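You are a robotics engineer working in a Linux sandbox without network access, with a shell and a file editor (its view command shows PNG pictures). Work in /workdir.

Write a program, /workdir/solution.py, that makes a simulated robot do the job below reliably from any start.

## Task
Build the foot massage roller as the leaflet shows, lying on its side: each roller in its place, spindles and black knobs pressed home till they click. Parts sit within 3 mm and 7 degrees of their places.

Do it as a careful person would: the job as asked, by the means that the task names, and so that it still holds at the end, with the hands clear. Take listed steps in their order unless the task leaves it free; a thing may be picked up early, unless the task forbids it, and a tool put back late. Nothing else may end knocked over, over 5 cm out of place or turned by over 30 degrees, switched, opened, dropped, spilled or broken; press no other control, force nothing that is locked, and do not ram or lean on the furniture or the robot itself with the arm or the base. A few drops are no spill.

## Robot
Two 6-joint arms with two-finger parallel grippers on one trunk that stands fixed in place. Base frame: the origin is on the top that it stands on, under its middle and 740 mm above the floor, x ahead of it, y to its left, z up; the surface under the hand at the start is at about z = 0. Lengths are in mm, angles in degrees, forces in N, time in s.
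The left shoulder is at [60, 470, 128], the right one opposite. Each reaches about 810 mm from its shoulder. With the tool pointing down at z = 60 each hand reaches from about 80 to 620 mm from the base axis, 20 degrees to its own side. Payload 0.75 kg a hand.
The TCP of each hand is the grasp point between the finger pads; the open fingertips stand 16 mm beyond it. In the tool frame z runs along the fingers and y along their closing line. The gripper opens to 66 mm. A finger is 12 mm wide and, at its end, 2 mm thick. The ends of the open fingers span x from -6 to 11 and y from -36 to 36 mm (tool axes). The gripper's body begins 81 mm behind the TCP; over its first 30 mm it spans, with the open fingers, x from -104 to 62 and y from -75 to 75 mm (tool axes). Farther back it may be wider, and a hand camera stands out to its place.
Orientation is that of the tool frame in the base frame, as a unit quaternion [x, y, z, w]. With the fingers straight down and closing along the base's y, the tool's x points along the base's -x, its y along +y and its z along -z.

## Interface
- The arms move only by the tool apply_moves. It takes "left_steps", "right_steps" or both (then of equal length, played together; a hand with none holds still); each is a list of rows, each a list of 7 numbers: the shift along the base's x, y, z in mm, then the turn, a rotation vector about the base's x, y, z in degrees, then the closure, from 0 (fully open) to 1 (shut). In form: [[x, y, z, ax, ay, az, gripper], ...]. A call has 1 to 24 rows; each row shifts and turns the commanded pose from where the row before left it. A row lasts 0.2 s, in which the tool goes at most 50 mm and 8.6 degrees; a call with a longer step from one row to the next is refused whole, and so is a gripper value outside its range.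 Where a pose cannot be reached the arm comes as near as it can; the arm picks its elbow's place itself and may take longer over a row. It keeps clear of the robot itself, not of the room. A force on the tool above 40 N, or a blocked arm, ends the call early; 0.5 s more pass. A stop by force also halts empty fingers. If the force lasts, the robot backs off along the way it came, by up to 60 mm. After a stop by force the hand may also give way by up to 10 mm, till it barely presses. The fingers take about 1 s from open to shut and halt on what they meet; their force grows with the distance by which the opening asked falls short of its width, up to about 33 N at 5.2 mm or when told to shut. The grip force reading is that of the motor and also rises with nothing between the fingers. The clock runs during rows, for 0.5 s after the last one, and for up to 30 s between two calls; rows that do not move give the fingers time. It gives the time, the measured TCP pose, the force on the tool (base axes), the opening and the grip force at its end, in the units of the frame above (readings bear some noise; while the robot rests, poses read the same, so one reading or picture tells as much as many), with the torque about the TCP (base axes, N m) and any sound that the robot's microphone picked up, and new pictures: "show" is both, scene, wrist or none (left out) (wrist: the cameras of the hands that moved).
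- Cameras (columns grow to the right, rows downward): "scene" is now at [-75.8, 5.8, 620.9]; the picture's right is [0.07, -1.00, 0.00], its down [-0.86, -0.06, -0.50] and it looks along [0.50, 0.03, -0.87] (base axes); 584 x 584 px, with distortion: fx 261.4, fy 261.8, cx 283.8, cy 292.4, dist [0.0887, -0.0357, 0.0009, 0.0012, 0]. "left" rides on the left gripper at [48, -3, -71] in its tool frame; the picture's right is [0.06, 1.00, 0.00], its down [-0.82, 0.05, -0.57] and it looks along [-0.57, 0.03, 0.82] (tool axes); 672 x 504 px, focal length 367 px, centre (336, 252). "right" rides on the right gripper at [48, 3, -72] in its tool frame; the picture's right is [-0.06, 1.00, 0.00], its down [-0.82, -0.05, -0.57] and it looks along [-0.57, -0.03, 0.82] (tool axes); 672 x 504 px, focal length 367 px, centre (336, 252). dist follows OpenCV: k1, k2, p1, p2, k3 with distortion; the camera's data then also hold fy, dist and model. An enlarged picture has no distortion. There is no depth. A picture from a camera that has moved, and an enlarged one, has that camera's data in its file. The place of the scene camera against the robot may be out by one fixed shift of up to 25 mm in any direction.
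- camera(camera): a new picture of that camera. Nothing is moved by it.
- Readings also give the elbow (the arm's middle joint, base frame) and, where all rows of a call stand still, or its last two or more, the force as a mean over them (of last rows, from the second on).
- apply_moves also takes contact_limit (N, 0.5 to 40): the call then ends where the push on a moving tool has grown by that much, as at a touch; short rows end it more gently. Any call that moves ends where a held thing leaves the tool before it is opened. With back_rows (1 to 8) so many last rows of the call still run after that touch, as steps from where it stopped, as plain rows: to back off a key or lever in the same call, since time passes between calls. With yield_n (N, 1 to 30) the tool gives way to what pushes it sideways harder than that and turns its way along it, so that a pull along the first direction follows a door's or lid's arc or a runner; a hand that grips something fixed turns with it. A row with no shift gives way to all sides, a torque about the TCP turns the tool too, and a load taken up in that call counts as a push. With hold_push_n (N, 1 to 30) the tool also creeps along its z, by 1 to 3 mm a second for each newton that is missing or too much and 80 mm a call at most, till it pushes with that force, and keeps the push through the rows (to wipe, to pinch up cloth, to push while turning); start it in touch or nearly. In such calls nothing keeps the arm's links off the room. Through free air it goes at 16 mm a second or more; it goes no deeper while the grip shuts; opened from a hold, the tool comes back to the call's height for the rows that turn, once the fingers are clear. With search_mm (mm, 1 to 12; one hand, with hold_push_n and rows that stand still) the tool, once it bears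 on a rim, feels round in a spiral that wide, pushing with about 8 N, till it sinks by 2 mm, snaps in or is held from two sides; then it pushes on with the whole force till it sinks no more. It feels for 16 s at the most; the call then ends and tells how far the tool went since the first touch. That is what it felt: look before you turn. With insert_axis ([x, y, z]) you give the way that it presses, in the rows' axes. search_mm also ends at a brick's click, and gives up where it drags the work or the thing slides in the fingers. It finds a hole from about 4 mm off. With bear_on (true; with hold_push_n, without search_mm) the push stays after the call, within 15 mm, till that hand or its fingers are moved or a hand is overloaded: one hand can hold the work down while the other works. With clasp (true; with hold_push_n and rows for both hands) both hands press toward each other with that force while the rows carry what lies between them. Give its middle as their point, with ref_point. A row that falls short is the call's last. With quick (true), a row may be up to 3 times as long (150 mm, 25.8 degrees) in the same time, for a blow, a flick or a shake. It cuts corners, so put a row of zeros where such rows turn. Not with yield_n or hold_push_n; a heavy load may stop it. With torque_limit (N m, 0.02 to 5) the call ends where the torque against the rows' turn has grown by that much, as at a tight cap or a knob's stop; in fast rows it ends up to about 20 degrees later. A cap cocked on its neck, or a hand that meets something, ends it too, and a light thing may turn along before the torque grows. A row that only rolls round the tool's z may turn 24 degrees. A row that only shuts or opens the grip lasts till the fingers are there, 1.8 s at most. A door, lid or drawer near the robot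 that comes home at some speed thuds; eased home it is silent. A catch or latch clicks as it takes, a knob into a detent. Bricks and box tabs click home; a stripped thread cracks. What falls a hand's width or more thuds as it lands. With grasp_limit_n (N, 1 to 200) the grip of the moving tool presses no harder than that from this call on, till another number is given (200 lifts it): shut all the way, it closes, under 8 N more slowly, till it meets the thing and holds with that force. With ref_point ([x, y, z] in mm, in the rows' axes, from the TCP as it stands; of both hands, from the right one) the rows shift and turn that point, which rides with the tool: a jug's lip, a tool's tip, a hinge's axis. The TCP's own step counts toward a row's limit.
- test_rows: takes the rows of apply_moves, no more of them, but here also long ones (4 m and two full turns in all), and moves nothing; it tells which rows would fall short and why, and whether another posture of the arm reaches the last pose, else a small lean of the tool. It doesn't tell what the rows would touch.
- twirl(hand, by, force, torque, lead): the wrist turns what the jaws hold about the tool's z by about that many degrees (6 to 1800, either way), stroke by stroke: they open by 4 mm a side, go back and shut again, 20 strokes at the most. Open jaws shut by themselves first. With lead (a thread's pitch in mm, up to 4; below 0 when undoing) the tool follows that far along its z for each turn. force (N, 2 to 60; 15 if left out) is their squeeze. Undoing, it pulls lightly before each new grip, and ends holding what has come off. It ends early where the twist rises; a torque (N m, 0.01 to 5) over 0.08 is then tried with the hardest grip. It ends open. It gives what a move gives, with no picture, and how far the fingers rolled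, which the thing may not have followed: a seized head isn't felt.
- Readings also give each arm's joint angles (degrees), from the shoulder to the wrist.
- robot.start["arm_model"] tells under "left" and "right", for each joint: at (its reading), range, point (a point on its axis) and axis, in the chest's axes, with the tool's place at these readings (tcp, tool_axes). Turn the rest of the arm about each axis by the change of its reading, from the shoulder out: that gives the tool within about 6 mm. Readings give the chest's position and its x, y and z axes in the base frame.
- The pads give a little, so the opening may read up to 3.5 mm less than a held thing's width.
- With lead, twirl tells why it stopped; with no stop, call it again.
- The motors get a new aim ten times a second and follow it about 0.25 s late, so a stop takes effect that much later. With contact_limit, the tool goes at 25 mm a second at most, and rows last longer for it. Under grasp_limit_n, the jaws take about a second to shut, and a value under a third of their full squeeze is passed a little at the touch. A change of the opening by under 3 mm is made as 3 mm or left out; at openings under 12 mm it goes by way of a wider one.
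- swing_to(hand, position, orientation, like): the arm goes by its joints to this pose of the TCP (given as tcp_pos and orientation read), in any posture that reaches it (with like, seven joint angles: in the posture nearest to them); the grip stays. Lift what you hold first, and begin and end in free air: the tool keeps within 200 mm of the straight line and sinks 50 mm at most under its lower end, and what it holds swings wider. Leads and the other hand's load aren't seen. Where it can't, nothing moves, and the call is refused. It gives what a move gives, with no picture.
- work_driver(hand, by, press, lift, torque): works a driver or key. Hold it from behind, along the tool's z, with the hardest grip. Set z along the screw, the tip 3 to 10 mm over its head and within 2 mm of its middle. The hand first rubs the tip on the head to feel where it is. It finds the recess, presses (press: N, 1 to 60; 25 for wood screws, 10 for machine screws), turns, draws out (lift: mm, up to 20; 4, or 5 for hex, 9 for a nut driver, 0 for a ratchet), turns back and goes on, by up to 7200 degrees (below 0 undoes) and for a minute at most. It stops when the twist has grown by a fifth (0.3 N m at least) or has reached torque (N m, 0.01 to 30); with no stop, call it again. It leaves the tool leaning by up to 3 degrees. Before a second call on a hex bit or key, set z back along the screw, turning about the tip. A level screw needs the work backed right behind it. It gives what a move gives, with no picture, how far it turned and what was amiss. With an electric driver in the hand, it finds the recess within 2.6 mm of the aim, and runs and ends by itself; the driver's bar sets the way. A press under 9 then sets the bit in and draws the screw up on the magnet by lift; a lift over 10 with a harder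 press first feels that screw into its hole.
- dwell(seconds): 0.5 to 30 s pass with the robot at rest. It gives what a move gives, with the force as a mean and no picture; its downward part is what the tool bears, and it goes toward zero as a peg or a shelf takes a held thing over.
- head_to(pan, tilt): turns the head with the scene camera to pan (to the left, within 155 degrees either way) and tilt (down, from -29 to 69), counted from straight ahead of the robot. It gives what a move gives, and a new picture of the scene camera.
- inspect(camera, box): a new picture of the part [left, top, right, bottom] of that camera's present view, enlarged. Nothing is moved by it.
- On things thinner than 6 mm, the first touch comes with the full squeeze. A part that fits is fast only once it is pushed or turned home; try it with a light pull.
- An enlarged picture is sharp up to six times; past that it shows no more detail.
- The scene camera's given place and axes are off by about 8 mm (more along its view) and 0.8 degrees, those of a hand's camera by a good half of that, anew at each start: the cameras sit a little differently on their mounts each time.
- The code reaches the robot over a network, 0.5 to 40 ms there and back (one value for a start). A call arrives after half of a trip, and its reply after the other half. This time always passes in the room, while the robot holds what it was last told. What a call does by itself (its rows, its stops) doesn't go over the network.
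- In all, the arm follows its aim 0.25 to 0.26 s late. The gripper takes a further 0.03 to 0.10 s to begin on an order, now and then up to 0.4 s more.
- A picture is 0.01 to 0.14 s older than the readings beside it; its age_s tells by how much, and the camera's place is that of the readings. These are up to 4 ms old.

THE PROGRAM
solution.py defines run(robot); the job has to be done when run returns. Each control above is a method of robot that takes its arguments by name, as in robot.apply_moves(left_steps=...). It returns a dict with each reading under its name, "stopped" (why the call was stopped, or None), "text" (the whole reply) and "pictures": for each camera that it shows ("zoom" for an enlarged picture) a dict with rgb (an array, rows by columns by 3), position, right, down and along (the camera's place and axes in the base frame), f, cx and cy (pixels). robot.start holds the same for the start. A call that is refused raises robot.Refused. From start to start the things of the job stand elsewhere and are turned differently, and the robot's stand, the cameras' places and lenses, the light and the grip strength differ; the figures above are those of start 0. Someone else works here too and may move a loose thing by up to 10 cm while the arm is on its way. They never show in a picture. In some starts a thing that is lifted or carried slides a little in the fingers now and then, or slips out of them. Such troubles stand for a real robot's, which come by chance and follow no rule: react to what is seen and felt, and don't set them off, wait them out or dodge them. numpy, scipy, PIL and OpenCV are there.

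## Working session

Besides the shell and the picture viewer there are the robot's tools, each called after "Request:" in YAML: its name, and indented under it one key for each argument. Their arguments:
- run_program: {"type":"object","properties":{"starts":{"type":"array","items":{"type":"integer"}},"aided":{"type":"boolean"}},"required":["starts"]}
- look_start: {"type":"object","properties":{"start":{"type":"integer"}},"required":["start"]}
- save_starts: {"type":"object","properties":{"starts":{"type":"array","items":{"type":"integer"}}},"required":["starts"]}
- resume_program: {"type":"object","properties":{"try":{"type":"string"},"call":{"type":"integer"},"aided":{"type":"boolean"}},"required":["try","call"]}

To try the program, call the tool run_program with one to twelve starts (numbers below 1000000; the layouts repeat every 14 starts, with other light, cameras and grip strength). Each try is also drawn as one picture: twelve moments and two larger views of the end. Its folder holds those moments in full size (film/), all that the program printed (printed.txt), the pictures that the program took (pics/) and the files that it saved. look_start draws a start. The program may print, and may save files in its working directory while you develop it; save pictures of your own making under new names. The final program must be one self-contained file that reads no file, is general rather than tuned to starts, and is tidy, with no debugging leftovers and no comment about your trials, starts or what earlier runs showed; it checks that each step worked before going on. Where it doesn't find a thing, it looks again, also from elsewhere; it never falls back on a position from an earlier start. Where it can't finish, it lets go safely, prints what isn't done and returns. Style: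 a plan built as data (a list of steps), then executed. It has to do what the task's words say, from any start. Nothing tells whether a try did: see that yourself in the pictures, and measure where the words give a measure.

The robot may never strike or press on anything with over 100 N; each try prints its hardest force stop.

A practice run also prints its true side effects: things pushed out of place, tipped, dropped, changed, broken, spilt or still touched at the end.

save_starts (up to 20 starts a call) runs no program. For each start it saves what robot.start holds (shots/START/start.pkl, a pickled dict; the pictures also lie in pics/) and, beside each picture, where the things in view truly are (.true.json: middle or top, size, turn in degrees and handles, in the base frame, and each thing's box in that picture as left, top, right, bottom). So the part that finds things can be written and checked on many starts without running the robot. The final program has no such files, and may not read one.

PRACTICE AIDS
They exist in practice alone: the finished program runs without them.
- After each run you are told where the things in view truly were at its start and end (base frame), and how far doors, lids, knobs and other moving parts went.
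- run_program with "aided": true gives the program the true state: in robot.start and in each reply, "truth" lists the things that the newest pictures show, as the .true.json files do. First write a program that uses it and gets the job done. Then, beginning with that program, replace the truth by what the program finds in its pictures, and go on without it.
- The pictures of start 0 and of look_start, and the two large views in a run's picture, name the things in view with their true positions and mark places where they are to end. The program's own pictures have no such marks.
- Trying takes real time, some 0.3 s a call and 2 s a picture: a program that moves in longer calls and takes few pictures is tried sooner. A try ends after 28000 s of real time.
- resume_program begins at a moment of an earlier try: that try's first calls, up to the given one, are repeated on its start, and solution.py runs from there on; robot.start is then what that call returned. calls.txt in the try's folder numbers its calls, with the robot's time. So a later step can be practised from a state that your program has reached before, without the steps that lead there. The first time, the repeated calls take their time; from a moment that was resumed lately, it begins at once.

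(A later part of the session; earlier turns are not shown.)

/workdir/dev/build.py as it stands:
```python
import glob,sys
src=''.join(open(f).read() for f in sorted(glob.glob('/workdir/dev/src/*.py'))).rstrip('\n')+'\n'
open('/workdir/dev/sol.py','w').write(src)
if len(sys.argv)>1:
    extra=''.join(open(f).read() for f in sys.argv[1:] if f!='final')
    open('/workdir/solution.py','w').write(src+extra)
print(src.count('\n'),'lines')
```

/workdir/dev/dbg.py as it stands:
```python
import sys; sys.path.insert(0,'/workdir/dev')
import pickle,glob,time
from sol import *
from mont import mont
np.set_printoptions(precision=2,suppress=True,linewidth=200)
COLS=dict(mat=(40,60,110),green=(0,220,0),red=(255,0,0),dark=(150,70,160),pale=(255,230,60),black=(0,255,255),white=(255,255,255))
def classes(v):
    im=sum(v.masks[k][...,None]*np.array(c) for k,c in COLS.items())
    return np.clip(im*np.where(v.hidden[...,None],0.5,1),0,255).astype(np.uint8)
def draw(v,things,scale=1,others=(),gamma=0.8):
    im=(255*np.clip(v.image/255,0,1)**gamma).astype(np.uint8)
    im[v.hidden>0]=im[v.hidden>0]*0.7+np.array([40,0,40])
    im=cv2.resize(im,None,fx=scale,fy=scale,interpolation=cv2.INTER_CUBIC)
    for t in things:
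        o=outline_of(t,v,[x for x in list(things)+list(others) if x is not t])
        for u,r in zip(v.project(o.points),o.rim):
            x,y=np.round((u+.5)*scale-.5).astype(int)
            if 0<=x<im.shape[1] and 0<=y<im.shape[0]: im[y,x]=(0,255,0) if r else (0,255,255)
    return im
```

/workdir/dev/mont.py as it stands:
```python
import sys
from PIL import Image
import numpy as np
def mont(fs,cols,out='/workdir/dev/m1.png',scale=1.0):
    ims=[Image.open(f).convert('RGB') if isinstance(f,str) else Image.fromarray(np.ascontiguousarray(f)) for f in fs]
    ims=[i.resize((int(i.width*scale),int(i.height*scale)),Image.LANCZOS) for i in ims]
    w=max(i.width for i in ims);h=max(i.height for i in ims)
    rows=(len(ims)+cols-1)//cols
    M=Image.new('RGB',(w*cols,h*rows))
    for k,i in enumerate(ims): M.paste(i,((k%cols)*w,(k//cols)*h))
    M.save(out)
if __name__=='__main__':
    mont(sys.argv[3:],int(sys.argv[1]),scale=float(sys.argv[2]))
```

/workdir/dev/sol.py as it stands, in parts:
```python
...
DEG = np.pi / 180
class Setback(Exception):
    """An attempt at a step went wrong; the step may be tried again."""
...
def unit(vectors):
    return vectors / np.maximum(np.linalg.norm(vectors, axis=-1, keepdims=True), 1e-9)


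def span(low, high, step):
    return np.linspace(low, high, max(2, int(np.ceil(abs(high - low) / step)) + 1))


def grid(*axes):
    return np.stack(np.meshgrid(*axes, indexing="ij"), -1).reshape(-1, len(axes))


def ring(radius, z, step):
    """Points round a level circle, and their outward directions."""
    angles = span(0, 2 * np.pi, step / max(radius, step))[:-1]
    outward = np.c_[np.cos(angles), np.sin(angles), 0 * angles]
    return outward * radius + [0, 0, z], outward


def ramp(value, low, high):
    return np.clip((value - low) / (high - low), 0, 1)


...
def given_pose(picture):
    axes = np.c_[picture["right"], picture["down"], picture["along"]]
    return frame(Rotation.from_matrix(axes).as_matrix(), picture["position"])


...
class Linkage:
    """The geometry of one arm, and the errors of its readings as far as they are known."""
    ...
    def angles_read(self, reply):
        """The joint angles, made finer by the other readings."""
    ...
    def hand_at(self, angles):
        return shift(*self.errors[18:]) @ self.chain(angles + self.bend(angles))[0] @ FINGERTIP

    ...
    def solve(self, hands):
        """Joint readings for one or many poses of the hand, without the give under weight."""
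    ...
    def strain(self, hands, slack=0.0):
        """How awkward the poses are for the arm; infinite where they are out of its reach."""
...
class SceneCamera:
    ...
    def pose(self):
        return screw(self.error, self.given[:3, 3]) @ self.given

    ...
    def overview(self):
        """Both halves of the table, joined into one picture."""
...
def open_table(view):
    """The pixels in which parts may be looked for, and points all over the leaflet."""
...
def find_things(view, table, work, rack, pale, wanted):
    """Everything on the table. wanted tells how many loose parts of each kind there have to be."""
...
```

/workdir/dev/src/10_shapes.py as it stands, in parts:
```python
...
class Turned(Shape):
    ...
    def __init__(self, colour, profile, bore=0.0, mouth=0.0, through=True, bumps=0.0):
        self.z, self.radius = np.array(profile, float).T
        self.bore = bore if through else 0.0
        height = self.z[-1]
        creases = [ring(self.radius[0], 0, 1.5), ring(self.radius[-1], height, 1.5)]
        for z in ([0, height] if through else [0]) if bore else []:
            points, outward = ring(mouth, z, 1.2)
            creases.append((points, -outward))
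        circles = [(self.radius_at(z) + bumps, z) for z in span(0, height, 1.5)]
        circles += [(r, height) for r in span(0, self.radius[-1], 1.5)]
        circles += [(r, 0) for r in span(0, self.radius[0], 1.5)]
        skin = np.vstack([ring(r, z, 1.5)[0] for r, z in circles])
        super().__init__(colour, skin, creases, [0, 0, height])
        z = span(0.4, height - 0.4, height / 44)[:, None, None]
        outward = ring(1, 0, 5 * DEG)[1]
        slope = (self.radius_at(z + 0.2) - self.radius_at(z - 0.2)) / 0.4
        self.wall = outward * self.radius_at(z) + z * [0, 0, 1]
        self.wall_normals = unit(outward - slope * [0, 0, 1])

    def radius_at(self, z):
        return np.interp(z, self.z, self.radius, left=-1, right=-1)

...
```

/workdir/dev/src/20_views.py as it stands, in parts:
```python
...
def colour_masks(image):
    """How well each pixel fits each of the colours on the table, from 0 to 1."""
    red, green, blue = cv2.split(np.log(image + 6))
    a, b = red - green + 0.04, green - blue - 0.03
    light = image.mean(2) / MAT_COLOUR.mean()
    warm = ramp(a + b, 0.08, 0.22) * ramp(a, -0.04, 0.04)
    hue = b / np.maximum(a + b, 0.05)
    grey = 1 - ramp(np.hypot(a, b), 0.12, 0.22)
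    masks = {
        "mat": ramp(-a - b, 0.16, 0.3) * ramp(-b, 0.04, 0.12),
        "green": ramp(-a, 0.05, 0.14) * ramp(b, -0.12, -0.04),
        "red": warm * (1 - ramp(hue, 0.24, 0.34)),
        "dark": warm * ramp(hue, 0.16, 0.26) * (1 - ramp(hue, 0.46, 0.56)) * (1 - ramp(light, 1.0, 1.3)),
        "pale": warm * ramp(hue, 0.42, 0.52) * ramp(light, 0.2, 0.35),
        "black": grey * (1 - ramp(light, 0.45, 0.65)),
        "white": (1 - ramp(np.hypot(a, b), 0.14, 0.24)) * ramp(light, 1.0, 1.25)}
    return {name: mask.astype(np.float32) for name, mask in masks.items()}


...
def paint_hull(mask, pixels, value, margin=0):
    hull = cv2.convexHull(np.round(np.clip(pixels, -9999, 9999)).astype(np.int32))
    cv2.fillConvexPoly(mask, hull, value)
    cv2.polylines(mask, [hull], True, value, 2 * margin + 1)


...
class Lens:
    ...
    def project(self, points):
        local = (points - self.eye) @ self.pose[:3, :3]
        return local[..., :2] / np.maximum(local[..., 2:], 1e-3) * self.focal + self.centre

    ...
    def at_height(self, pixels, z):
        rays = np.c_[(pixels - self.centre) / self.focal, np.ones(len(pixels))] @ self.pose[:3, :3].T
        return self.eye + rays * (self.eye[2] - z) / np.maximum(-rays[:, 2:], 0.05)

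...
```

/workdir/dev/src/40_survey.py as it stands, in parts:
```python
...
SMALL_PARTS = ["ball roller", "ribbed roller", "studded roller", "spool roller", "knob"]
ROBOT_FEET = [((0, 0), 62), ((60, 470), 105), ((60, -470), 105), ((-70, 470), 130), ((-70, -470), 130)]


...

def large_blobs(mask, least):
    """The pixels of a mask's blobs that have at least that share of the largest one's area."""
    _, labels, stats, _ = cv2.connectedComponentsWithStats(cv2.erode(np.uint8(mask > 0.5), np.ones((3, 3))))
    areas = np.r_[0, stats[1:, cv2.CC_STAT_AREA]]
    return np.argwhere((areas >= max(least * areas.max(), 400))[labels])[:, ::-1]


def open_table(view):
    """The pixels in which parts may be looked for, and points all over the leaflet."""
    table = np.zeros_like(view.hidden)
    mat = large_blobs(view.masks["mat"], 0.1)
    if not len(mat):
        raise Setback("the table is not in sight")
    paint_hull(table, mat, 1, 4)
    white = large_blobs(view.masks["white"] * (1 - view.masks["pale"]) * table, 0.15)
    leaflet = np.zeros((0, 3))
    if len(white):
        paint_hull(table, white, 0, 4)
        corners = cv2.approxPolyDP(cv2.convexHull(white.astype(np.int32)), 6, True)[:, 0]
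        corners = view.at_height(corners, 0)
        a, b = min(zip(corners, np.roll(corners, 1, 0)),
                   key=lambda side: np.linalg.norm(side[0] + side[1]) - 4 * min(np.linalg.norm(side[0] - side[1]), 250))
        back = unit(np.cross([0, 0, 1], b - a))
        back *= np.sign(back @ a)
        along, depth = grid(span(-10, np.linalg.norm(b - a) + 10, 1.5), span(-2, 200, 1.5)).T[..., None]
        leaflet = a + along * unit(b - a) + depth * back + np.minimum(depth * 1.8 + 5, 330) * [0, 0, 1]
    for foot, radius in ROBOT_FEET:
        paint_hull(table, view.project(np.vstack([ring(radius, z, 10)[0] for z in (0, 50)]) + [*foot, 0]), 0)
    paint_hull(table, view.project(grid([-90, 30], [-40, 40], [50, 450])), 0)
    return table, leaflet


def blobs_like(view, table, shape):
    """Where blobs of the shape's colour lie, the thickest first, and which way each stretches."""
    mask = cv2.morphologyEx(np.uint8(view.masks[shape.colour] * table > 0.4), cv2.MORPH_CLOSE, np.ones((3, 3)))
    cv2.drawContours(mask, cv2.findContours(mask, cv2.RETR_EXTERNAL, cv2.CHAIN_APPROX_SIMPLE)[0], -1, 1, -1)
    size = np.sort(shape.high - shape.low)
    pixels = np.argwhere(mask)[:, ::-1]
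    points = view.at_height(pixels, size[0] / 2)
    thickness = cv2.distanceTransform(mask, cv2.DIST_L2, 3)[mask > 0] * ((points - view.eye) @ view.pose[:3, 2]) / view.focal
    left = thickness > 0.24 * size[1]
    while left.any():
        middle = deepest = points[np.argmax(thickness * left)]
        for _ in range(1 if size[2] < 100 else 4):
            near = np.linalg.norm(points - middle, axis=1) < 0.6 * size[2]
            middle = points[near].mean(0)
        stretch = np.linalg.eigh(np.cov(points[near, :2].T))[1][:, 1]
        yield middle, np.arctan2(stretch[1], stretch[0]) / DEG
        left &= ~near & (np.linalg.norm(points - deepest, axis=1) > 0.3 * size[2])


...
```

Request:
run_program:
  starts: [0,1,2,3,4,10,13]

```text
start 0: the program crashed; ended at 0 s after 0 calls; force stops 0; side effects: none; picture: runs/024_start0/film.png
truly, at the start (base frame, mm): dark cheek middle [242.0, 9.0, 8.0], turned -96.0 degrees; pale cheek middle [130.0, 3.0, 7.0], turned -86.0 degrees; ball roller middle [153.0, 159.0, 18.0], turned -69.0 degrees; ribbed roller middle [81.0, 200.0, 18.0], turned -96.0 degrees; ball roller middle [183.0, 381.0, 18.0], turned -92.0 degrees; ribbed roller middle [235.0, -130.0, 18.0], turned -108.0 degrees; studded roller middle [55.0, 262.0, 18.0], turned -114.0 degrees; ribbed roller middle [248.0, 188.0, 18.0], turned -68.0 degrees; spool roller middle [99.0, -160.0, 27.0], turned -112.0 degrees; spool roller middle [127.0, -300.0, 27.0], turned -117.0 degrees; studded roller middle [-15.0, -129.0, 18.0], turned -88.0 degrees; ball roller middle [251.0, -198.0, 18.0], turned -98.0 degrees; studded roller middle [183.0, -234.0, 18.0], turned -85.0 degrees; wooden spindle middle [349.0, 325.0, 78.0], turned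 -94.0 degrees; end knob middle [352.0, -105.0, 10.0], turned -111.0 degrees; wooden spindle middle [346.0, 281.0, 78.0], turned -94.0 degrees
truly, at the end (base frame, mm): dark cheek middle [242.0, 9.0, 8.0], turned -96.0 degrees; pale cheek middle [130.0, 3.0, 7.0], turned -86.0 degrees; ball roller middle [153.0, 159.0, 18.0], turned -69.0 degrees; ribbed roller middle [81.0, 200.0, 18.0], turned -96.0 degrees; ball roller middle [183.0, 381.0, 18.0], turned -92.0 degrees; ribbed roller middle [235.0, -130.0, 18.0], turned -108.0 degrees; studded roller middle [55.0, 262.0, 18.0], turned -114.0 degrees; ribbed roller middle [248.0, 188.0, 18.0], turned -68.0 degrees; spool roller middle [99.0, -160.0, 27.0], turned -112.0 degrees; spool roller middle [127.0, -300.0, 27.0], turned -117.0 degrees; studded roller middle [-15.0, -129.0, 18.0], turned -88.0 degrees; ball roller middle [251.0, -198.0, 18.0], turned -98.0 degrees; studded roller middle [183.0, -234.0, 18.0], turned -85.0 degrees; wooden spindle middle [349.0, 325.0, 78.0], turned -94.0 degrees; end knob middle [352.0, -105.0, 10.0], turned -111.0 degrees; wooden spindle middle [346.0, 281.0, 78.0], turned -94.0 degrees
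Traceback (most recent call last):
  File "solution.py", line 891, in run
    h=a.hand;a.line(shift(z=max(0,240-h[2,3]))@h,30)
             ~~~~~~^^^^^^^^^^^^^^^^^^^^^^^^^^^^^^^^^
  File "solution.py", line 664, in line
    raise Setback("that is out of the arm's reach")
<run_path>.Setback: that is out of the arm's reach

start 1: the program crashed; ended at 0 s after 0 calls; force stops 0; side effects: none; picture: runs/024_start1/film.png
truly, at the start (base frame, mm): dark cheek middle [234.0, -5.0, 8.0], turned -96.0 degrees; pale cheek middle [97.0, 17.0, 7.0], turned -93.0 degrees; ball roller middle [110.0, 186.0, 18.0], turned -108.0 degrees; ribbed roller middle [207.0, 135.0, 18.0], turned -69.0 degrees; ball roller middle [122.0, 342.0, 18.0], turned -106.0 degrees; ribbed roller middle [232.0, -159.0, 18.0], turned -125.0 degrees; studded roller middle [133.0, 274.0, 18.0], turned -88.0 degrees; ribbed roller middle [209.0, 206.0, 18.0], turned -101.0 degrees; spool roller middle [96.0, -164.0, 27.0], turned -81.0 degrees; spool roller middle [17.0, -277.0, 27.0], turned -117.0 degrees; studded roller middle [10.0, -111.0, 18.0], turned -114.0 degrees; ball roller middle [190.0, -235.0, 18.0], turned -101.0 degrees; studded roller middle [181.0, -322.0, 18.0], turned -88.0 degrees; wooden spindle middle [299.0, 300.0, 78.0], turned -80.0 degrees; end knob middle [368.0, -61.0, 10.0], turned -115.0 degrees; wooden spindle middle [306.0, 257.0, 78.0], turned -80.0 degrees
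truly, at the end (base frame, mm): dark cheek middle [234.0, -5.0, 8.0], turned -96.0 degrees; pale cheek middle [97.0, 17.0, 7.0], turned -93.0 degrees; ball roller middle [110.0, 186.0, 18.0], turned -108.0 degrees; ribbed roller middle [207.0, 135.0, 18.0], turned -69.0 degrees; ball roller middle [122.0, 342.0, 18.0], turned -106.0 degrees; ribbed roller middle [232.0, -159.0, 18.0], turned -125.0 degrees; studded roller middle [133.0, 274.0, 18.0], turned -88.0 degrees; ribbed roller middle [209.0, 206.0, 18.0], turned -101.0 degrees; spool roller middle [96.0, -164.0, 27.0], turned -81.0 degrees; spool roller middle [17.0, -277.0, 27.0], turned -117.0 degrees; studded roller middle [10.0, -111.0, 18.0], turned -114.0 degrees; ball roller middle [190.0, -235.0, 18.0], turned -101.0 degrees; studded roller middle [181.0, -322.0, 18.0], turned -88.0 degrees; wooden spindle middle [299.0, 300.0, 78.0], turned -80.0 degrees; end knob middle [368.0, -61.0, 10.0], turned -115.0 degrees; wooden spindle middle [306.0, 257.0, 78.0], turned -80.0 degrees
Traceback (most recent call last):
  File "solution.py", line 891, in run
    h=a.hand;a.line(shift(z=max(0,240-h[2,3]))@h,30)
             ~~~~~~^^^^^^^^^^^^^^^^^^^^^^^^^^^^^^^^^
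  File "solution.py", line 664, in line
    raise Setback("that is out of the arm's reach")
<run_path>.Setback: that is out of the arm's reach

start 2: the program crashed; ended at 0 s after 0 calls; force stops 0; side effects: none; picture: runs/024_start2/film.png
truly, at the start (base frame, mm): dark cheek middle [198.0, 13.0, 8.0], turned -83.0 degrees; pale cheek middle [107.0, 42.0, 7.0], turned -86.0 degrees; ball roller middle [279.0, 299.0, 18.0], turned -83.0 degrees; ribbed roller middle [113.0, 208.0, 18.0], turned -92.0 degrees; ball roller middle [22.0, 303.0, 18.0], turned -117.0 degrees; ribbed roller middle [221.0, -154.0, 18.0], turned -80.0 degrees; studded roller middle [170.0, 279.0, 18.0], turned -100.0 degrees; ribbed roller middle [212.0, 157.0, 18.0], turned -67.0 degrees; spool roller middle [156.0, -137.0, 27.0], turned -83.0 degrees; spool roller middle [130.0, -323.0, 27.0], turned -114.0 degrees; studded roller middle [73.0, -242.0, 18.0], turned -89.0 degrees; ball roller middle [239.0, -224.0, 18.0], turned -72.0 degrees; studded roller middle [227.0, -342.0, 18.0], turned -82.0 degrees; end knob middle [339.0, -48.0, 10.0], turned -86.0 degrees; wooden spindle middle [360.0, 304.0, 78.0], turned -92.0 degrees; end knob middle [341.0, -181.0, 10.0], turned -96.0 degrees
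truly, at the end (base frame, mm): dark cheek middle [198.0, 13.0, 8.0], turned -83.0 degrees; pale cheek middle [107.0, 42.0, 7.0], turned -86.0 degrees; ball roller middle [279.0, 299.0, 18.0], turned -83.0 degrees; ribbed roller middle [113.0, 208.0, 18.0], turned -92.0 degrees; ball roller middle [22.0, 303.0, 18.0], turned -117.0 degrees; ribbed roller middle [221.0, -154.0, 18.0], turned -80.0 degrees; studded roller middle [170.0, 279.0, 18.0], turned -100.0 degrees; ribbed roller middle [212.0, 157.0, 18.0], turned -67.0 degrees; spool roller middle [156.0, -137.0, 27.0], turned -83.0 degrees; spool roller middle [130.0, -323.0, 27.0], turned -114.0 degrees; studded roller middle [73.0, -242.0, 18.0], turned -89.0 degrees; ball roller middle [239.0, -224.0, 18.0], turned -72.0 degrees; studded roller middle [227.0, -342.0, 18.0], turned -82.0 degrees; end knob middle [339.0, -48.0, 10.0], turned -86.0 degrees; wooden spindle middle [360.0, 304.0, 78.0], turned -92.0 degrees; end knob middle [341.0, -181.0, 10.0], turned -96.0 degrees
Traceback (most recent call last):
  File "solution.py", line 891, in run
    h=a.hand;a.line(shift(z=max(0,240-h[2,3]))@h,30)
             ~~~~~~^^^^^^^^^^^^^^^^^^^^^^^^^^^^^^^^^
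  File "solution.py", line 664, in line
    raise Setback("that is out of the arm's reach")
<run_path>.Setback: that is out of the arm's reach

start 3: the program ran to its end; ended at 11 s after 9 calls; force stops 0; side effects: none; picture: runs/024_start3/film.png
truly, at the start (base frame, mm): dark cheek middle [234.0, 12.0, 8.0], turned -101.0 degrees; pale cheek middle [107.0, -9.0, 7.0], turned -90.0 degrees; ball roller middle [187.0, 201.0, 18.0], turned -66.0 degrees; ribbed roller middle [85.0, 186.0, 18.0], turned -112.0 degrees; ball roller middle [231.0, 357.0, 18.0], turned -76.0 degrees; ribbed roller middle [185.0, -156.0, 18.0], turned -82.0 degrees; studded roller middle [187.0, 280.0, 18.0], turned -112.0 degrees; ribbed roller middle [264.0, 161.0, 18.0], turned -69.0 degrees; spool roller middle [69.0, -153.0, 27.0], turned -62.0 degrees; spool roller middle [41.0, -253.0, 27.0], turned -57.0 degrees; studded roller middle [147.0, -235.0, 18.0], turned -97.0 degrees; ball roller middle [244.0, -216.0, 18.0], turned -75.0 degrees; studded roller middle [201.0, -299.0, 18.0], turned -93.0 degrees; wooden spindle middle [338.0, 345.0, 78.0], turned -92.0 degrees; end knob middle [327.0, -132.0, 10.0], turned -96.0 degrees; wooden spindle middle [337.0, 301.0, 78.0], turned -92.0 degrees
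truly, at the end (base frame, mm): dark cheek middle [234.0, 12.0, 8.0], turned -101.0 degrees; pale cheek middle [107.0, -9.0, 7.0], turned -90.0 degrees; ball roller middle [187.0, 201.0, 18.0], turned -66.0 degrees; ribbed roller middle [85.0, 186.0, 18.0], turned -112.0 degrees; ball roller middle [231.0, 357.0, 18.0], turned -76.0 degrees; ribbed roller middle [185.0, -156.0, 18.0], turned -82.0 degrees; studded roller middle [187.0, 280.0, 18.0], turned -112.0 degrees; ribbed roller middle [264.0, 161.0, 18.0], turned -69.0 degrees; spool roller middle [69.0, -153.0, 27.0], turned -62.0 degrees; spool roller middle [41.0, -253.0, 27.0], turned -57.0 degrees; studded roller middle [147.0, -235.0, 18.0], turned -97.0 degrees; ball roller middle [244.0, -216.0, 18.0], turned -75.0 degrees; studded roller middle [201.0, -299.0, 18.0], turned -93.0 degrees; wooden spindle middle [338.0, 345.0, 78.0], turned -92.0 degrees; end knob middle [327.0, -132.0, 10.0], turned -96.0 degrees; wooden spindle middle [337.0, 301.0, 78.0], turned -92.0 degrees

start 4: the program ran to its end; ended at 8 s after 9 calls; force stops 0; side effects: none; picture: runs/024_start4/film.png
truly, at the start (base frame, mm): dark cheek middle [124.0, 24.0, 8.0], turned 92.0 degrees; pale cheek middle [292.0, -45.0, 7.0], turned 90.0 degrees; ball roller middle [170.0, -227.0, 18.0], turned 66.0 degrees; ribbed roller middle [191.0, -50.0, 18.0], turned 82.0 degrees; ball roller middle [170.0, -301.0, 18.0], turned 121.0 degrees; ribbed roller middle [200.0, 80.0, 18.0], turned 68.0 degrees; studded roller middle [256.0, -254.0, 18.0], turned 87.0 degrees; ribbed roller middle [148.0, -126.0, 18.0], turned 96.0 degrees; spool roller middle [276.0, 178.0, 27.0], turned 116.0 degrees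; spool roller middle [198.0, 361.0, 27.0], turned 75.0 degrees; studded roller middle [340.0, 234.0, 18.0], turned 92.0 degrees; ball roller middle [172.0, 183.0, 18.0], turned 84.0 degrees; studded roller middle [100.0, 326.0, 18.0], turned 87.0 degrees; wooden spindle middle [76.0, -274.0, 78.0], turned 104.0 degrees; end knob middle [19.0, 177.0, 10.0], turned 86.0 degrees; wooden spindle middle [65.0, -231.0, 78.0], turned 104.0 degrees
truly, at the end (base frame, mm): dark cheek middle [124.0, 24.0, 8.0], turned 92.0 degrees; pale cheek middle [292.0, -45.0, 7.0], turned 90.0 degrees; ball roller middle [170.0, -227.0, 18.0], turned 66.0 degrees; ribbed roller middle [191.0, -50.0, 18.0], turned 82.0 degrees; ball roller middle [170.0, -301.0, 18.0], turned 121.0 degrees; ribbed roller middle [200.0, 80.0, 18.0], turned 68.0 degrees; studded roller middle [256.0, -254.0, 18.0], turned 87.0 degrees; ribbed roller middle [148.0, -126.0, 18.0], turned 96.0 degrees; spool roller middle [276.0, 178.0, 27.0], turned 116.0 degrees; spool roller middle [198.0, 361.0, 27.0], turned 75.0 degrees; studded roller middle [340.0, 234.0, 18.0], turned 92.0 degrees; ball roller middle [172.0, 183.0, 18.0], turned 84.0 degrees; studded roller middle [100.0, 326.0, 18.0], turned 87.0 degrees; wooden spindle middle [76.0, -274.0, 78.0], turned 104.0 degrees; end knob middle [19.0, 177.0, 10.0], turned 86.0 degrees; wooden spindle middle [65.0, -231.0, 78.0], turned 104.0 degrees

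start 10: the program ran to its end; ended at 10 s after 9 calls; force stops 0; side effects: none; picture: runs/024_start10/film.png
truly, at the start (base frame, mm): dark cheek middle [214.0, 143.0, 8.0], turned -122.0 degrees; pale cheek middle [89.0, 149.0, 7.0], turned -88.0 degrees; ball roller middle [199.0, 381.0, 18.0], turned -72.0 degrees; ribbed roller middle [131.0, 289.0, 18.0], turned -90.0 degrees; ball roller middle [227.0, 466.0, 18.0], turned -76.0 degrees; ribbed roller middle [191.0, -43.0, 18.0], turned -69.0 degrees; studded roller middle [64.0, 301.0, 18.0], turned -66.0 degrees; ribbed roller middle [216.0, 291.0, 18.0], turned -67.0 degrees; spool roller middle [97.0, -11.0, 27.0], turned -96.0 degrees; spool roller middle [90.0, -225.0, 27.0], turned -55.0 degrees; studded roller middle [24.0, -102.0, 18.0], turned -112.0 degrees; ball roller middle [219.0, -119.0, 18.0], turned -71.0 degrees; studded roller middle [107.0, -92.0, 18.0], turned -125.0 degrees; wooden spindle middle [360.0, 455.0, 78.0], turned -90.0 degrees; end knob middle [345.0, 71.0, 10.0], turned -109.0 degrees; wooden spindle middle [361.0, 411.0, 78.0], turned -90.0 degrees
truly, at the end (base frame, mm): dark cheek middle [214.0, 143.0, 8.0], turned -122.0 degrees; pale cheek middle [89.0, 149.0, 7.0], turned -88.0 degrees; ball roller middle [199.0, 381.0, 18.0], turned -72.0 degrees; ribbed roller middle [131.0, 289.0, 18.0], turned -90.0 degrees; ball roller middle [227.0, 466.0, 18.0], turned -76.0 degrees; ribbed roller middle [191.0, -43.0, 18.0], turned -69.0 degrees; studded roller middle [64.0, 301.0, 18.0], turned -66.0 degrees; ribbed roller middle [216.0, 291.0, 18.0], turned -67.0 degrees; spool roller middle [97.0, -11.0, 27.0], turned -96.0 degrees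; spool roller middle [90.0, -225.0, 27.0], turned -55.0 degrees; studded roller middle [24.0, -102.0, 18.0], turned -112.0 degrees; ball roller middle [219.0, -119.0, 18.0], turned -71.0 degrees; studded roller middle [107.0, -92.0, 18.0], turned -125.0 degrees; wooden spindle middle [360.0, 455.0, 78.0], turned -90.0 degrees; end knob middle [345.0, 71.0, 10.0], turned -109.0 degrees; wooden spindle middle [361.0, 411.0, 78.0], turned -90.0 degrees

start 13: the program ran to its end; ended at 8 s after 9 calls; force stops 0; side effects: none; picture: runs/024_start13/film.png
truly, at the start (base frame, mm): dark cheek middle [146.0, -2.0, 8.0], turned 88.0 degrees; pale cheek middle [253.0, -5.0, 7.0], turned 107.0 degrees; ball roller middle [127.0, -222.0, 18.0], turned 109.0 degrees; ribbed roller middle [236.0, -148.0, 18.0], turned 56.0 degrees; ball roller middle [252.0, -278.0, 18.0], turned 90.0 degrees; ribbed roller middle [193.0, 182.0, 18.0], turned 120.0 degrees; studded roller middle [306.0, -218.0, 18.0], turned 98.0 degrees; ribbed roller middle [77.0, -55.0, 18.0], turned 94.0 degrees; spool roller middle [358.0, 80.0, 27.0], turned 95.0 degrees; spool roller middle [245.0, 332.0, 27.0], turned 123.0 degrees; studded roller middle [98.0, 272.0, 18.0], turned 80.0 degrees; ball roller middle [126.0, 153.0, 18.0], turned 125.0 degrees; studded roller middle [236.0, 254.0, 18.0], turned 121.0 degrees; wooden spindle middle [40.0, -256.0, 78.0], turned 90.0 degrees; end knob middle [75.0, 80.0, 10.0], turned 63.0 degrees; wooden spindle middle [40.0, -212.0, 78.0], turned 90.0 degrees
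truly, at the end (base frame, mm): dark cheek middle [146.0, -2.0, 8.0], turned 88.0 degrees; pale cheek middle [253.0, -5.0, 7.0], turned 107.0 degrees; ball roller middle [127.0, -222.0, 18.0], turned 109.0 degrees; ribbed roller middle [236.0, -148.0, 18.0], turned 56.0 degrees; ball roller middle [252.0, -278.0, 18.0], turned 90.0 degrees; ribbed roller middle [193.0, 182.0, 18.0], turned 120.0 degrees; studded roller middle [306.0, -218.0, 18.0], turned 98.0 degrees; ribbed roller middle [77.0, -55.0, 18.0], turned 94.0 degrees; spool roller middle [358.0, 80.0, 27.0], turned 95.0 degrees; spool roller middle [245.0, 332.0, 27.0], turned 123.0 degrees; studded roller middle [98.0, 272.0, 18.0], turned 80.0 degrees; ball roller middle [126.0, 153.0, 18.0], turned 125.0 degrees; studded roller middle [236.0, 254.0, 18.0], turned 121.0 degrees; wooden spindle middle [40.0, -256.0, 78.0], turned 90.0 degrees; end knob middle [75.0, 80.0, 10.0], turned 63.0 degrees; wooden spindle middle [40.0, -212.0, 78.0], turned 90.0 degrees
```

```bash
cd /workdir/dev && cat > t2.py <<'E'
from dbg import *
for s in range(14):
    st=pickle.load(open(f'/workdir/shots/{s}/start.pkl','rb'))
    o=[]
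    for side in('left','right'):
        L=Linkage(side,st);q=L.angles_read(st);o.append(f"{L.hand_at(q)[:3,3].round(0)} {(q/DEG).round(0)} {L.strain(L.hand_at(q)):.1f} {abs(L.solve(L.hand_at(q))-q).max():.0e}")
    print(s,*o)
E
python3 t2.py
cat > t3.py <<'E'
from dbg import *
class Fake(SceneCamera):
    def __init__(s,whole,P): s.error=np.zeros(6);s.whole=whole;s.given=given_pose(whole);s.P=list(P)
    def zoom(s,p,h): return s.P[0 if p[1]>0 else 1]
W={"dark cheek":1,"pale cheek":1,"rack":1,"spindle":4,"ball roller":3,"ribbed roller":3,"studded roller":3,"spool roller":2,"knob":4}
ims=[]
for f in sorted(glob.glob('/workdir/runs/024_*/log.pkl')):
    st,whole,P=pickle.load(open(f,'rb'));t=time.time()
    v=Fake(whole,P).overview();table,leaf=open_table(v);t0=table.copy()
    T=find_things(v,table,None,None,None,W)
    print(f,len(T),round(time.time()-t,1),[(x.kind[:4],round(x.pose[2,2])) for x in T if x.pose[2,2]<.9],leaf[[0,-1]].round() if len(leaf) else None)
    im=draw(v,T);im[t0==0]//=2;ims.append(im)
mont(ims,2,scale=0.8)
E
python3 t3.py
```

```text
0 [347.  41. 192.] [-56.  39.  35.   0. 108. -56.] inf 2e-15 [ 299. -291.  297.] [ 37.  -8.  83.  -0. 106.  37.] 0.0 3e-16
1 [283.  19. 193.] [-63.  34.  44.  -0. 104. -63.] 2.7 2e-16 [ 368. -357.  247.] [20. -4. 88. -0. 97. 20.] 0.0 2e-16
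2 [284.  -1. 192.] [-64.  42.  30.  -0. 110. -64.] inf 8e-16 [ 317. -312.  251.] [31. -9. 93.  0. 98. 31.] 0.0 4e-16
3 [342.  69. 193.] [-55.  30.  50.  -0. 101. -54.] 1.5 3e-16 [ 287. -202.  269.] [ 49.   1.  78.   0. 102.  49.] 0.0 2e-16
4 [346. 432. 265.] [ -8. -11.  92.   0. 100.  -8.] 0.0 1e-16 [ 391. -470.  186.] [ 0. -4. 99. -0. 85. -0.] 0.0 2e-16
5 [392. 470. 222.] [-0. -4. 93.  0. 92. -0.] 0.0 2e-16 [ 399. -401.  229.] [11. -1. 88. -0. 94. 11.] 0.0 2e-16
6 [344.  59. 193.] [-55.  33.  46.  -0. 103. -55.] 2.3 2e-16 [ 309. -326.  288.] [ 30. -11.  87.   0. 104.  29.] 0.0 1e-16
7 [340.  81. 193.] [-54.  27.  55.   0.  99. -54.] 0.8 3e-16 [ 343. -232.  195.] [40.  3. 89.  0. 89. 40.] 0.0 4e-16
8 [284.   7. 192.] [-64.  38.  36.   0. 107. -63.] 4.4 9e-16 [ 316. -312.  251.] [31. -9. 93. -0. 97. 31.] 0.0 4e-16
9 [284.   5. 193.] [-64.  39.  35.  -0. 108. -63.] inf 1e-15 [ 379. -306.  243.] [27.  1. 82. -0. 97. 27.] 0.0 2e-16
10 [371. 291. 231.] [-30.   1.  85.   0.  95. -29.] 0.0 3e-16 [280. -44. 230.] [ 62.  29.  44.   0. 108.  62.] 2.5 4e-17
11 [284.  -3. 193.] [-64.  43.  28.  -0. 111. -64.] inf 1e-15 [ 287. -302.  320.] [ 36. -10.  80.  -0. 111.  36.] 0.0 2e-16
12 [391. 471. 186.] [ 0. -4. 99.  0. 85.  0.] 0.0 2e-16 [ 275. -403.  300.] [ 17. -22.  95.  -0. 108.  17.] 0.0 4e-16
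13 [341. 380. 280.] [-17. -10.  88.  -0. 103. -17.] 0.0 2e-16 [ 391. -470.  186.] [ 0. -4. 99. -0. 86.  0.] 0.0 2e-16
/workdir/runs/024_start10/log.pkl 17 2.0 [('ribb', 0), ('knob', 0), ('knob', 0), ('spin', 0), ('spin', 0)] [[ 398.  218.    1.]
 [ 611. -218.  330.]]
/workdir/runs/024_start13/log.pkl 15 2.3 [('knob', 0), ('knob', 0), ('knob', 0), ('spin', 0), ('spin', 0)] [[ -97. -146.    1.]
 [-270.  305.  330.]]
/workdir/runs/024_start3/log.pkl 20 1.8 [('knob', 0)] [[ 433.  206.    1.]
 [ 605. -245.  330.]]
/workdir/runs/024_start4/log.pkl 19 2.2 [('ribb', 0), ('ribb', 0), ('ribb', 0), ('spin', 0), ('spin', 0), ('spin', 0), ('spin', 0)] [[ -88. -202.    1.]
 [-277.  242.  330.]]
```

View /workdir/dev/m1.png

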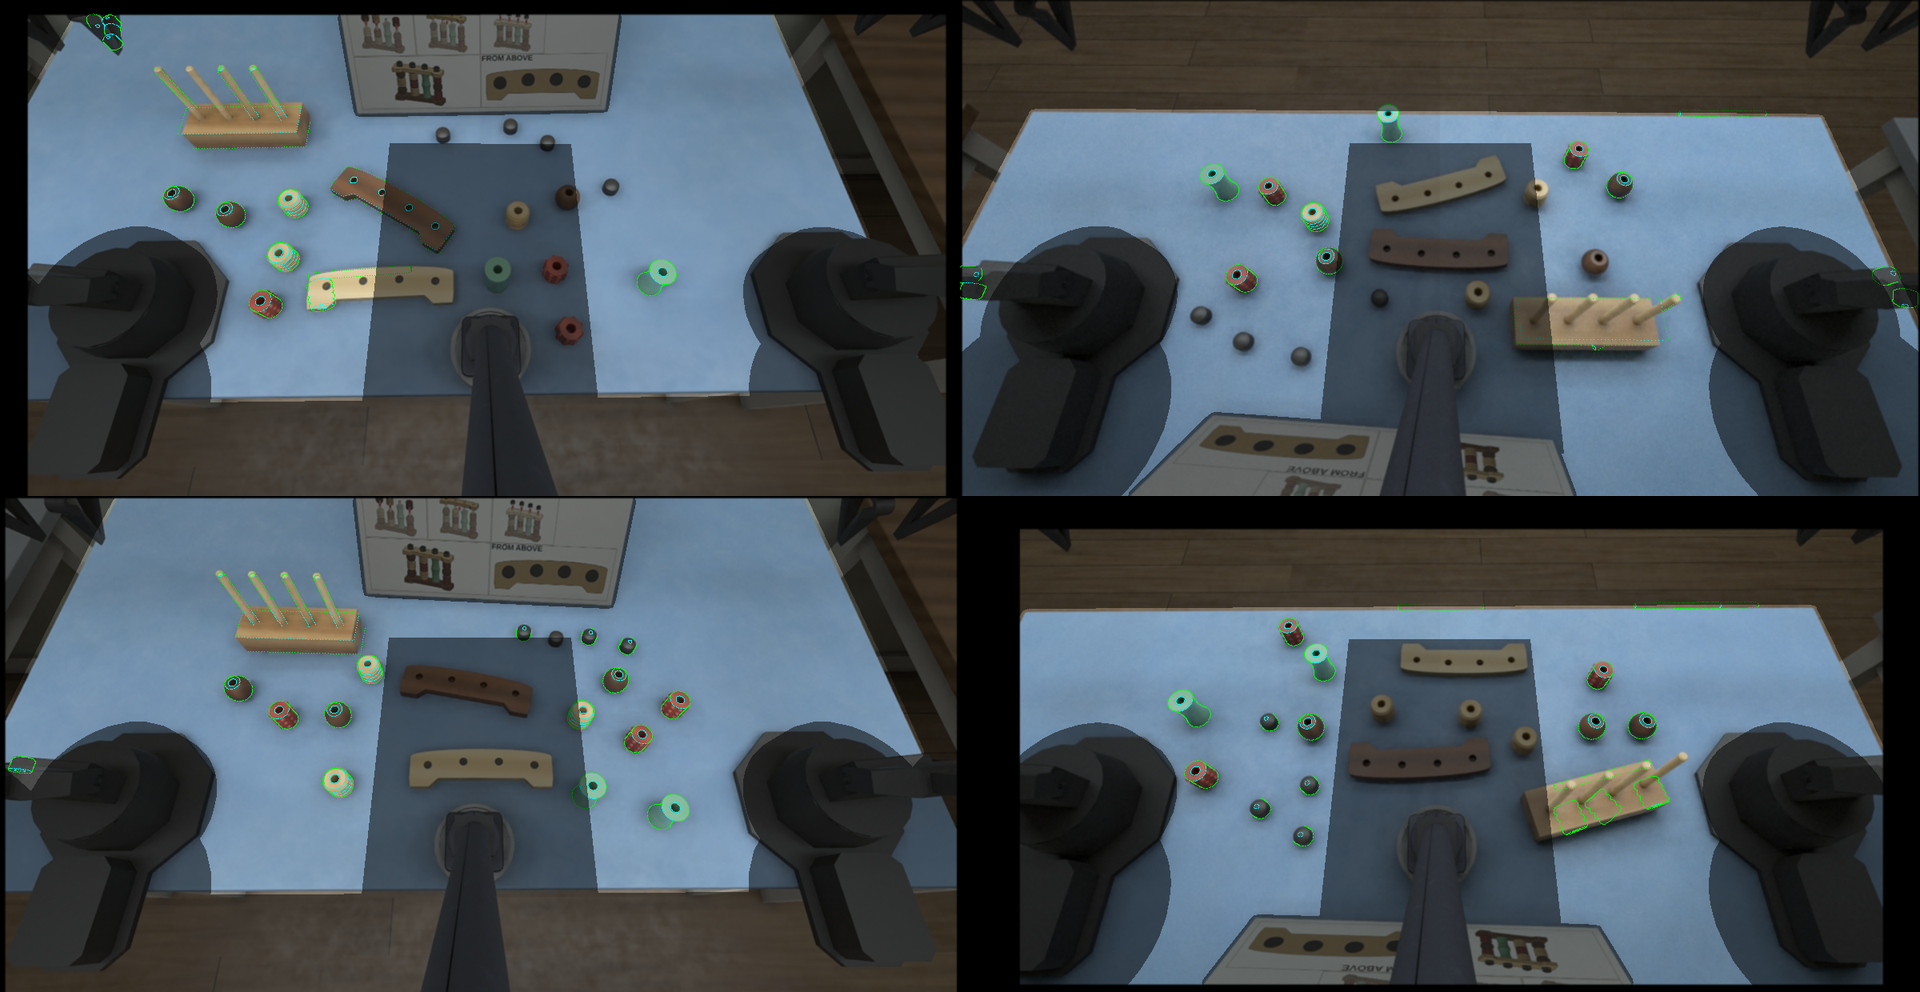

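```bash
cd /workdir/dev && python3 - <<'E'
s=open('src/40_survey.py').read()
a=s.index('def large_blobs');b=s.index('def blobs_like')
s=s[:a]+'''def large_blobs(mask, least):
    """The blobs of a mask that have at least that many pixels."""
    solid = cv2.morphologyEx(np.uint8(mask > 0.5), cv2.MORPH_OPEN, np.ones((3, 3)))
    _, labels, stats, _ = cv2.connectedComponentsWithStats(solid)
    return np.uint8(np.r_[False, stats[1:, cv2.CC_STAT_AREA] >= least][labels])


def hull_of(mask):
    return cv2.approxPolyDP(cv2.convexHull(cv2.findNonZero(mask)), 3, True)[:, 0]


def leaflet_skin(corners):
    """Points all over the leaflet's stand, which leans back from the side of its outline that is nearest."""
    a, b = min(zip(corners, np.roll(corners, 1, 0)),
               key=lambda side: np.linalg.norm(sum(side)) - 4 * min(np.linalg.norm(side[0] - side[1]), 250))
    back = unit(np.cross([0, 0, 1], b - a))
    back *= np.sign(back @ a)
    along, depth = grid(span(-10, np.linalg.norm(b - a) + 10, 1.3), span(-2, 200, 1.3)).T[..., None]
    return a + along * unit(b - a) + depth * back + np.minimum(depth * 1.8 + 5, 330) * [0, 0, 1]


def open_table(view):
    """The pixels in which parts may be looked for, the corners of the table, and the leaflet."""
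    mat = large_blobs(view.masks["mat"], 15000)
    if not mat.any():
        raise Setback("the table is not in sight")
    table, leaflet = np.zeros_like(mat), np.zeros((0, 3))
    paint_hull(table, hull_of(mat), 1)
    table = cv2.erode(table, np.ones((5, 5)))
    paper = large_blobs(view.masks["white"] * (1 - view.masks["pale"]) * table, 600)
    if paper.any():
        paint_hull(table, hull_of(paper), 0, 4)
        leaflet = leaflet_skin(view.at_height(hull_of(paper), 0))
    table[cv2.dilate(large_blobs(view.masks["black"], 1500), np.ones((9, 9))) > 0] = 0
    paint_hull(table, view.project(np.vstack([ring(58, z, 10)[0] for z in (0, 55)])), 0)
    return table, view.at_height(hull_of(mat), 0), leaflet


'''+s[b:]
s=s.replace('ROBOT_FEET = [((0, 0), 62), ((60, 470), 105), ((60, -470), 105), ((-70, 470), 130), ((-70, -470), 130)]\n','')
open('src/40_survey.py','w').write(s)
s=open('src/10_shapes.py').read()
s=s.replace('''        creases = [ring(self.radius[0], 0, 1.5), ring(self.radius[-1], height, 1.5)]
''','''        creases = [ring(self.radius_at(z), z, 1.5) for z in ([0, height] if through else [0])]
''')
open('src/10_shapes.py','w').write(s)
s=open('src/20_views.py').read()
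s=s.replace('grey * (1 - ramp(light, 0.45, 0.65))','grey * (1 - ramp(light, 0.6, 0.85))')
open('src/20_views.py','w').write(s)
E
sed -i 's/table,leaf=open/table,_,leaf=open/' t3.py; python3 build.py; python3 t3.py
```

```text
889 lines
/workdir/runs/024_start10/log.pkl 21 1.0 [('spin', 0)] [[ 397.  219.    1.]
 [ 610. -219.  330.]]
/workdir/runs/024_start13/log.pkl 13 2.2 [('stud', 0), ('spin', 0)] [[ -96. -147.    1.]
 [-269.  302.  330.]]
/workdir/runs/024_start3/log.pkl 22 1.0 [] [[ 431.  207.    1.]
 [ 604. -246.  330.]]
/workdir/runs/024_start4/log.pkl 19 1.8 [('ribb', 0), ('ribb', 0), ('ribb', 0), ('spin', 0), ('spin', 0)] [[ -87. -203.    1.]
 [-276.  243.  330.]]
```

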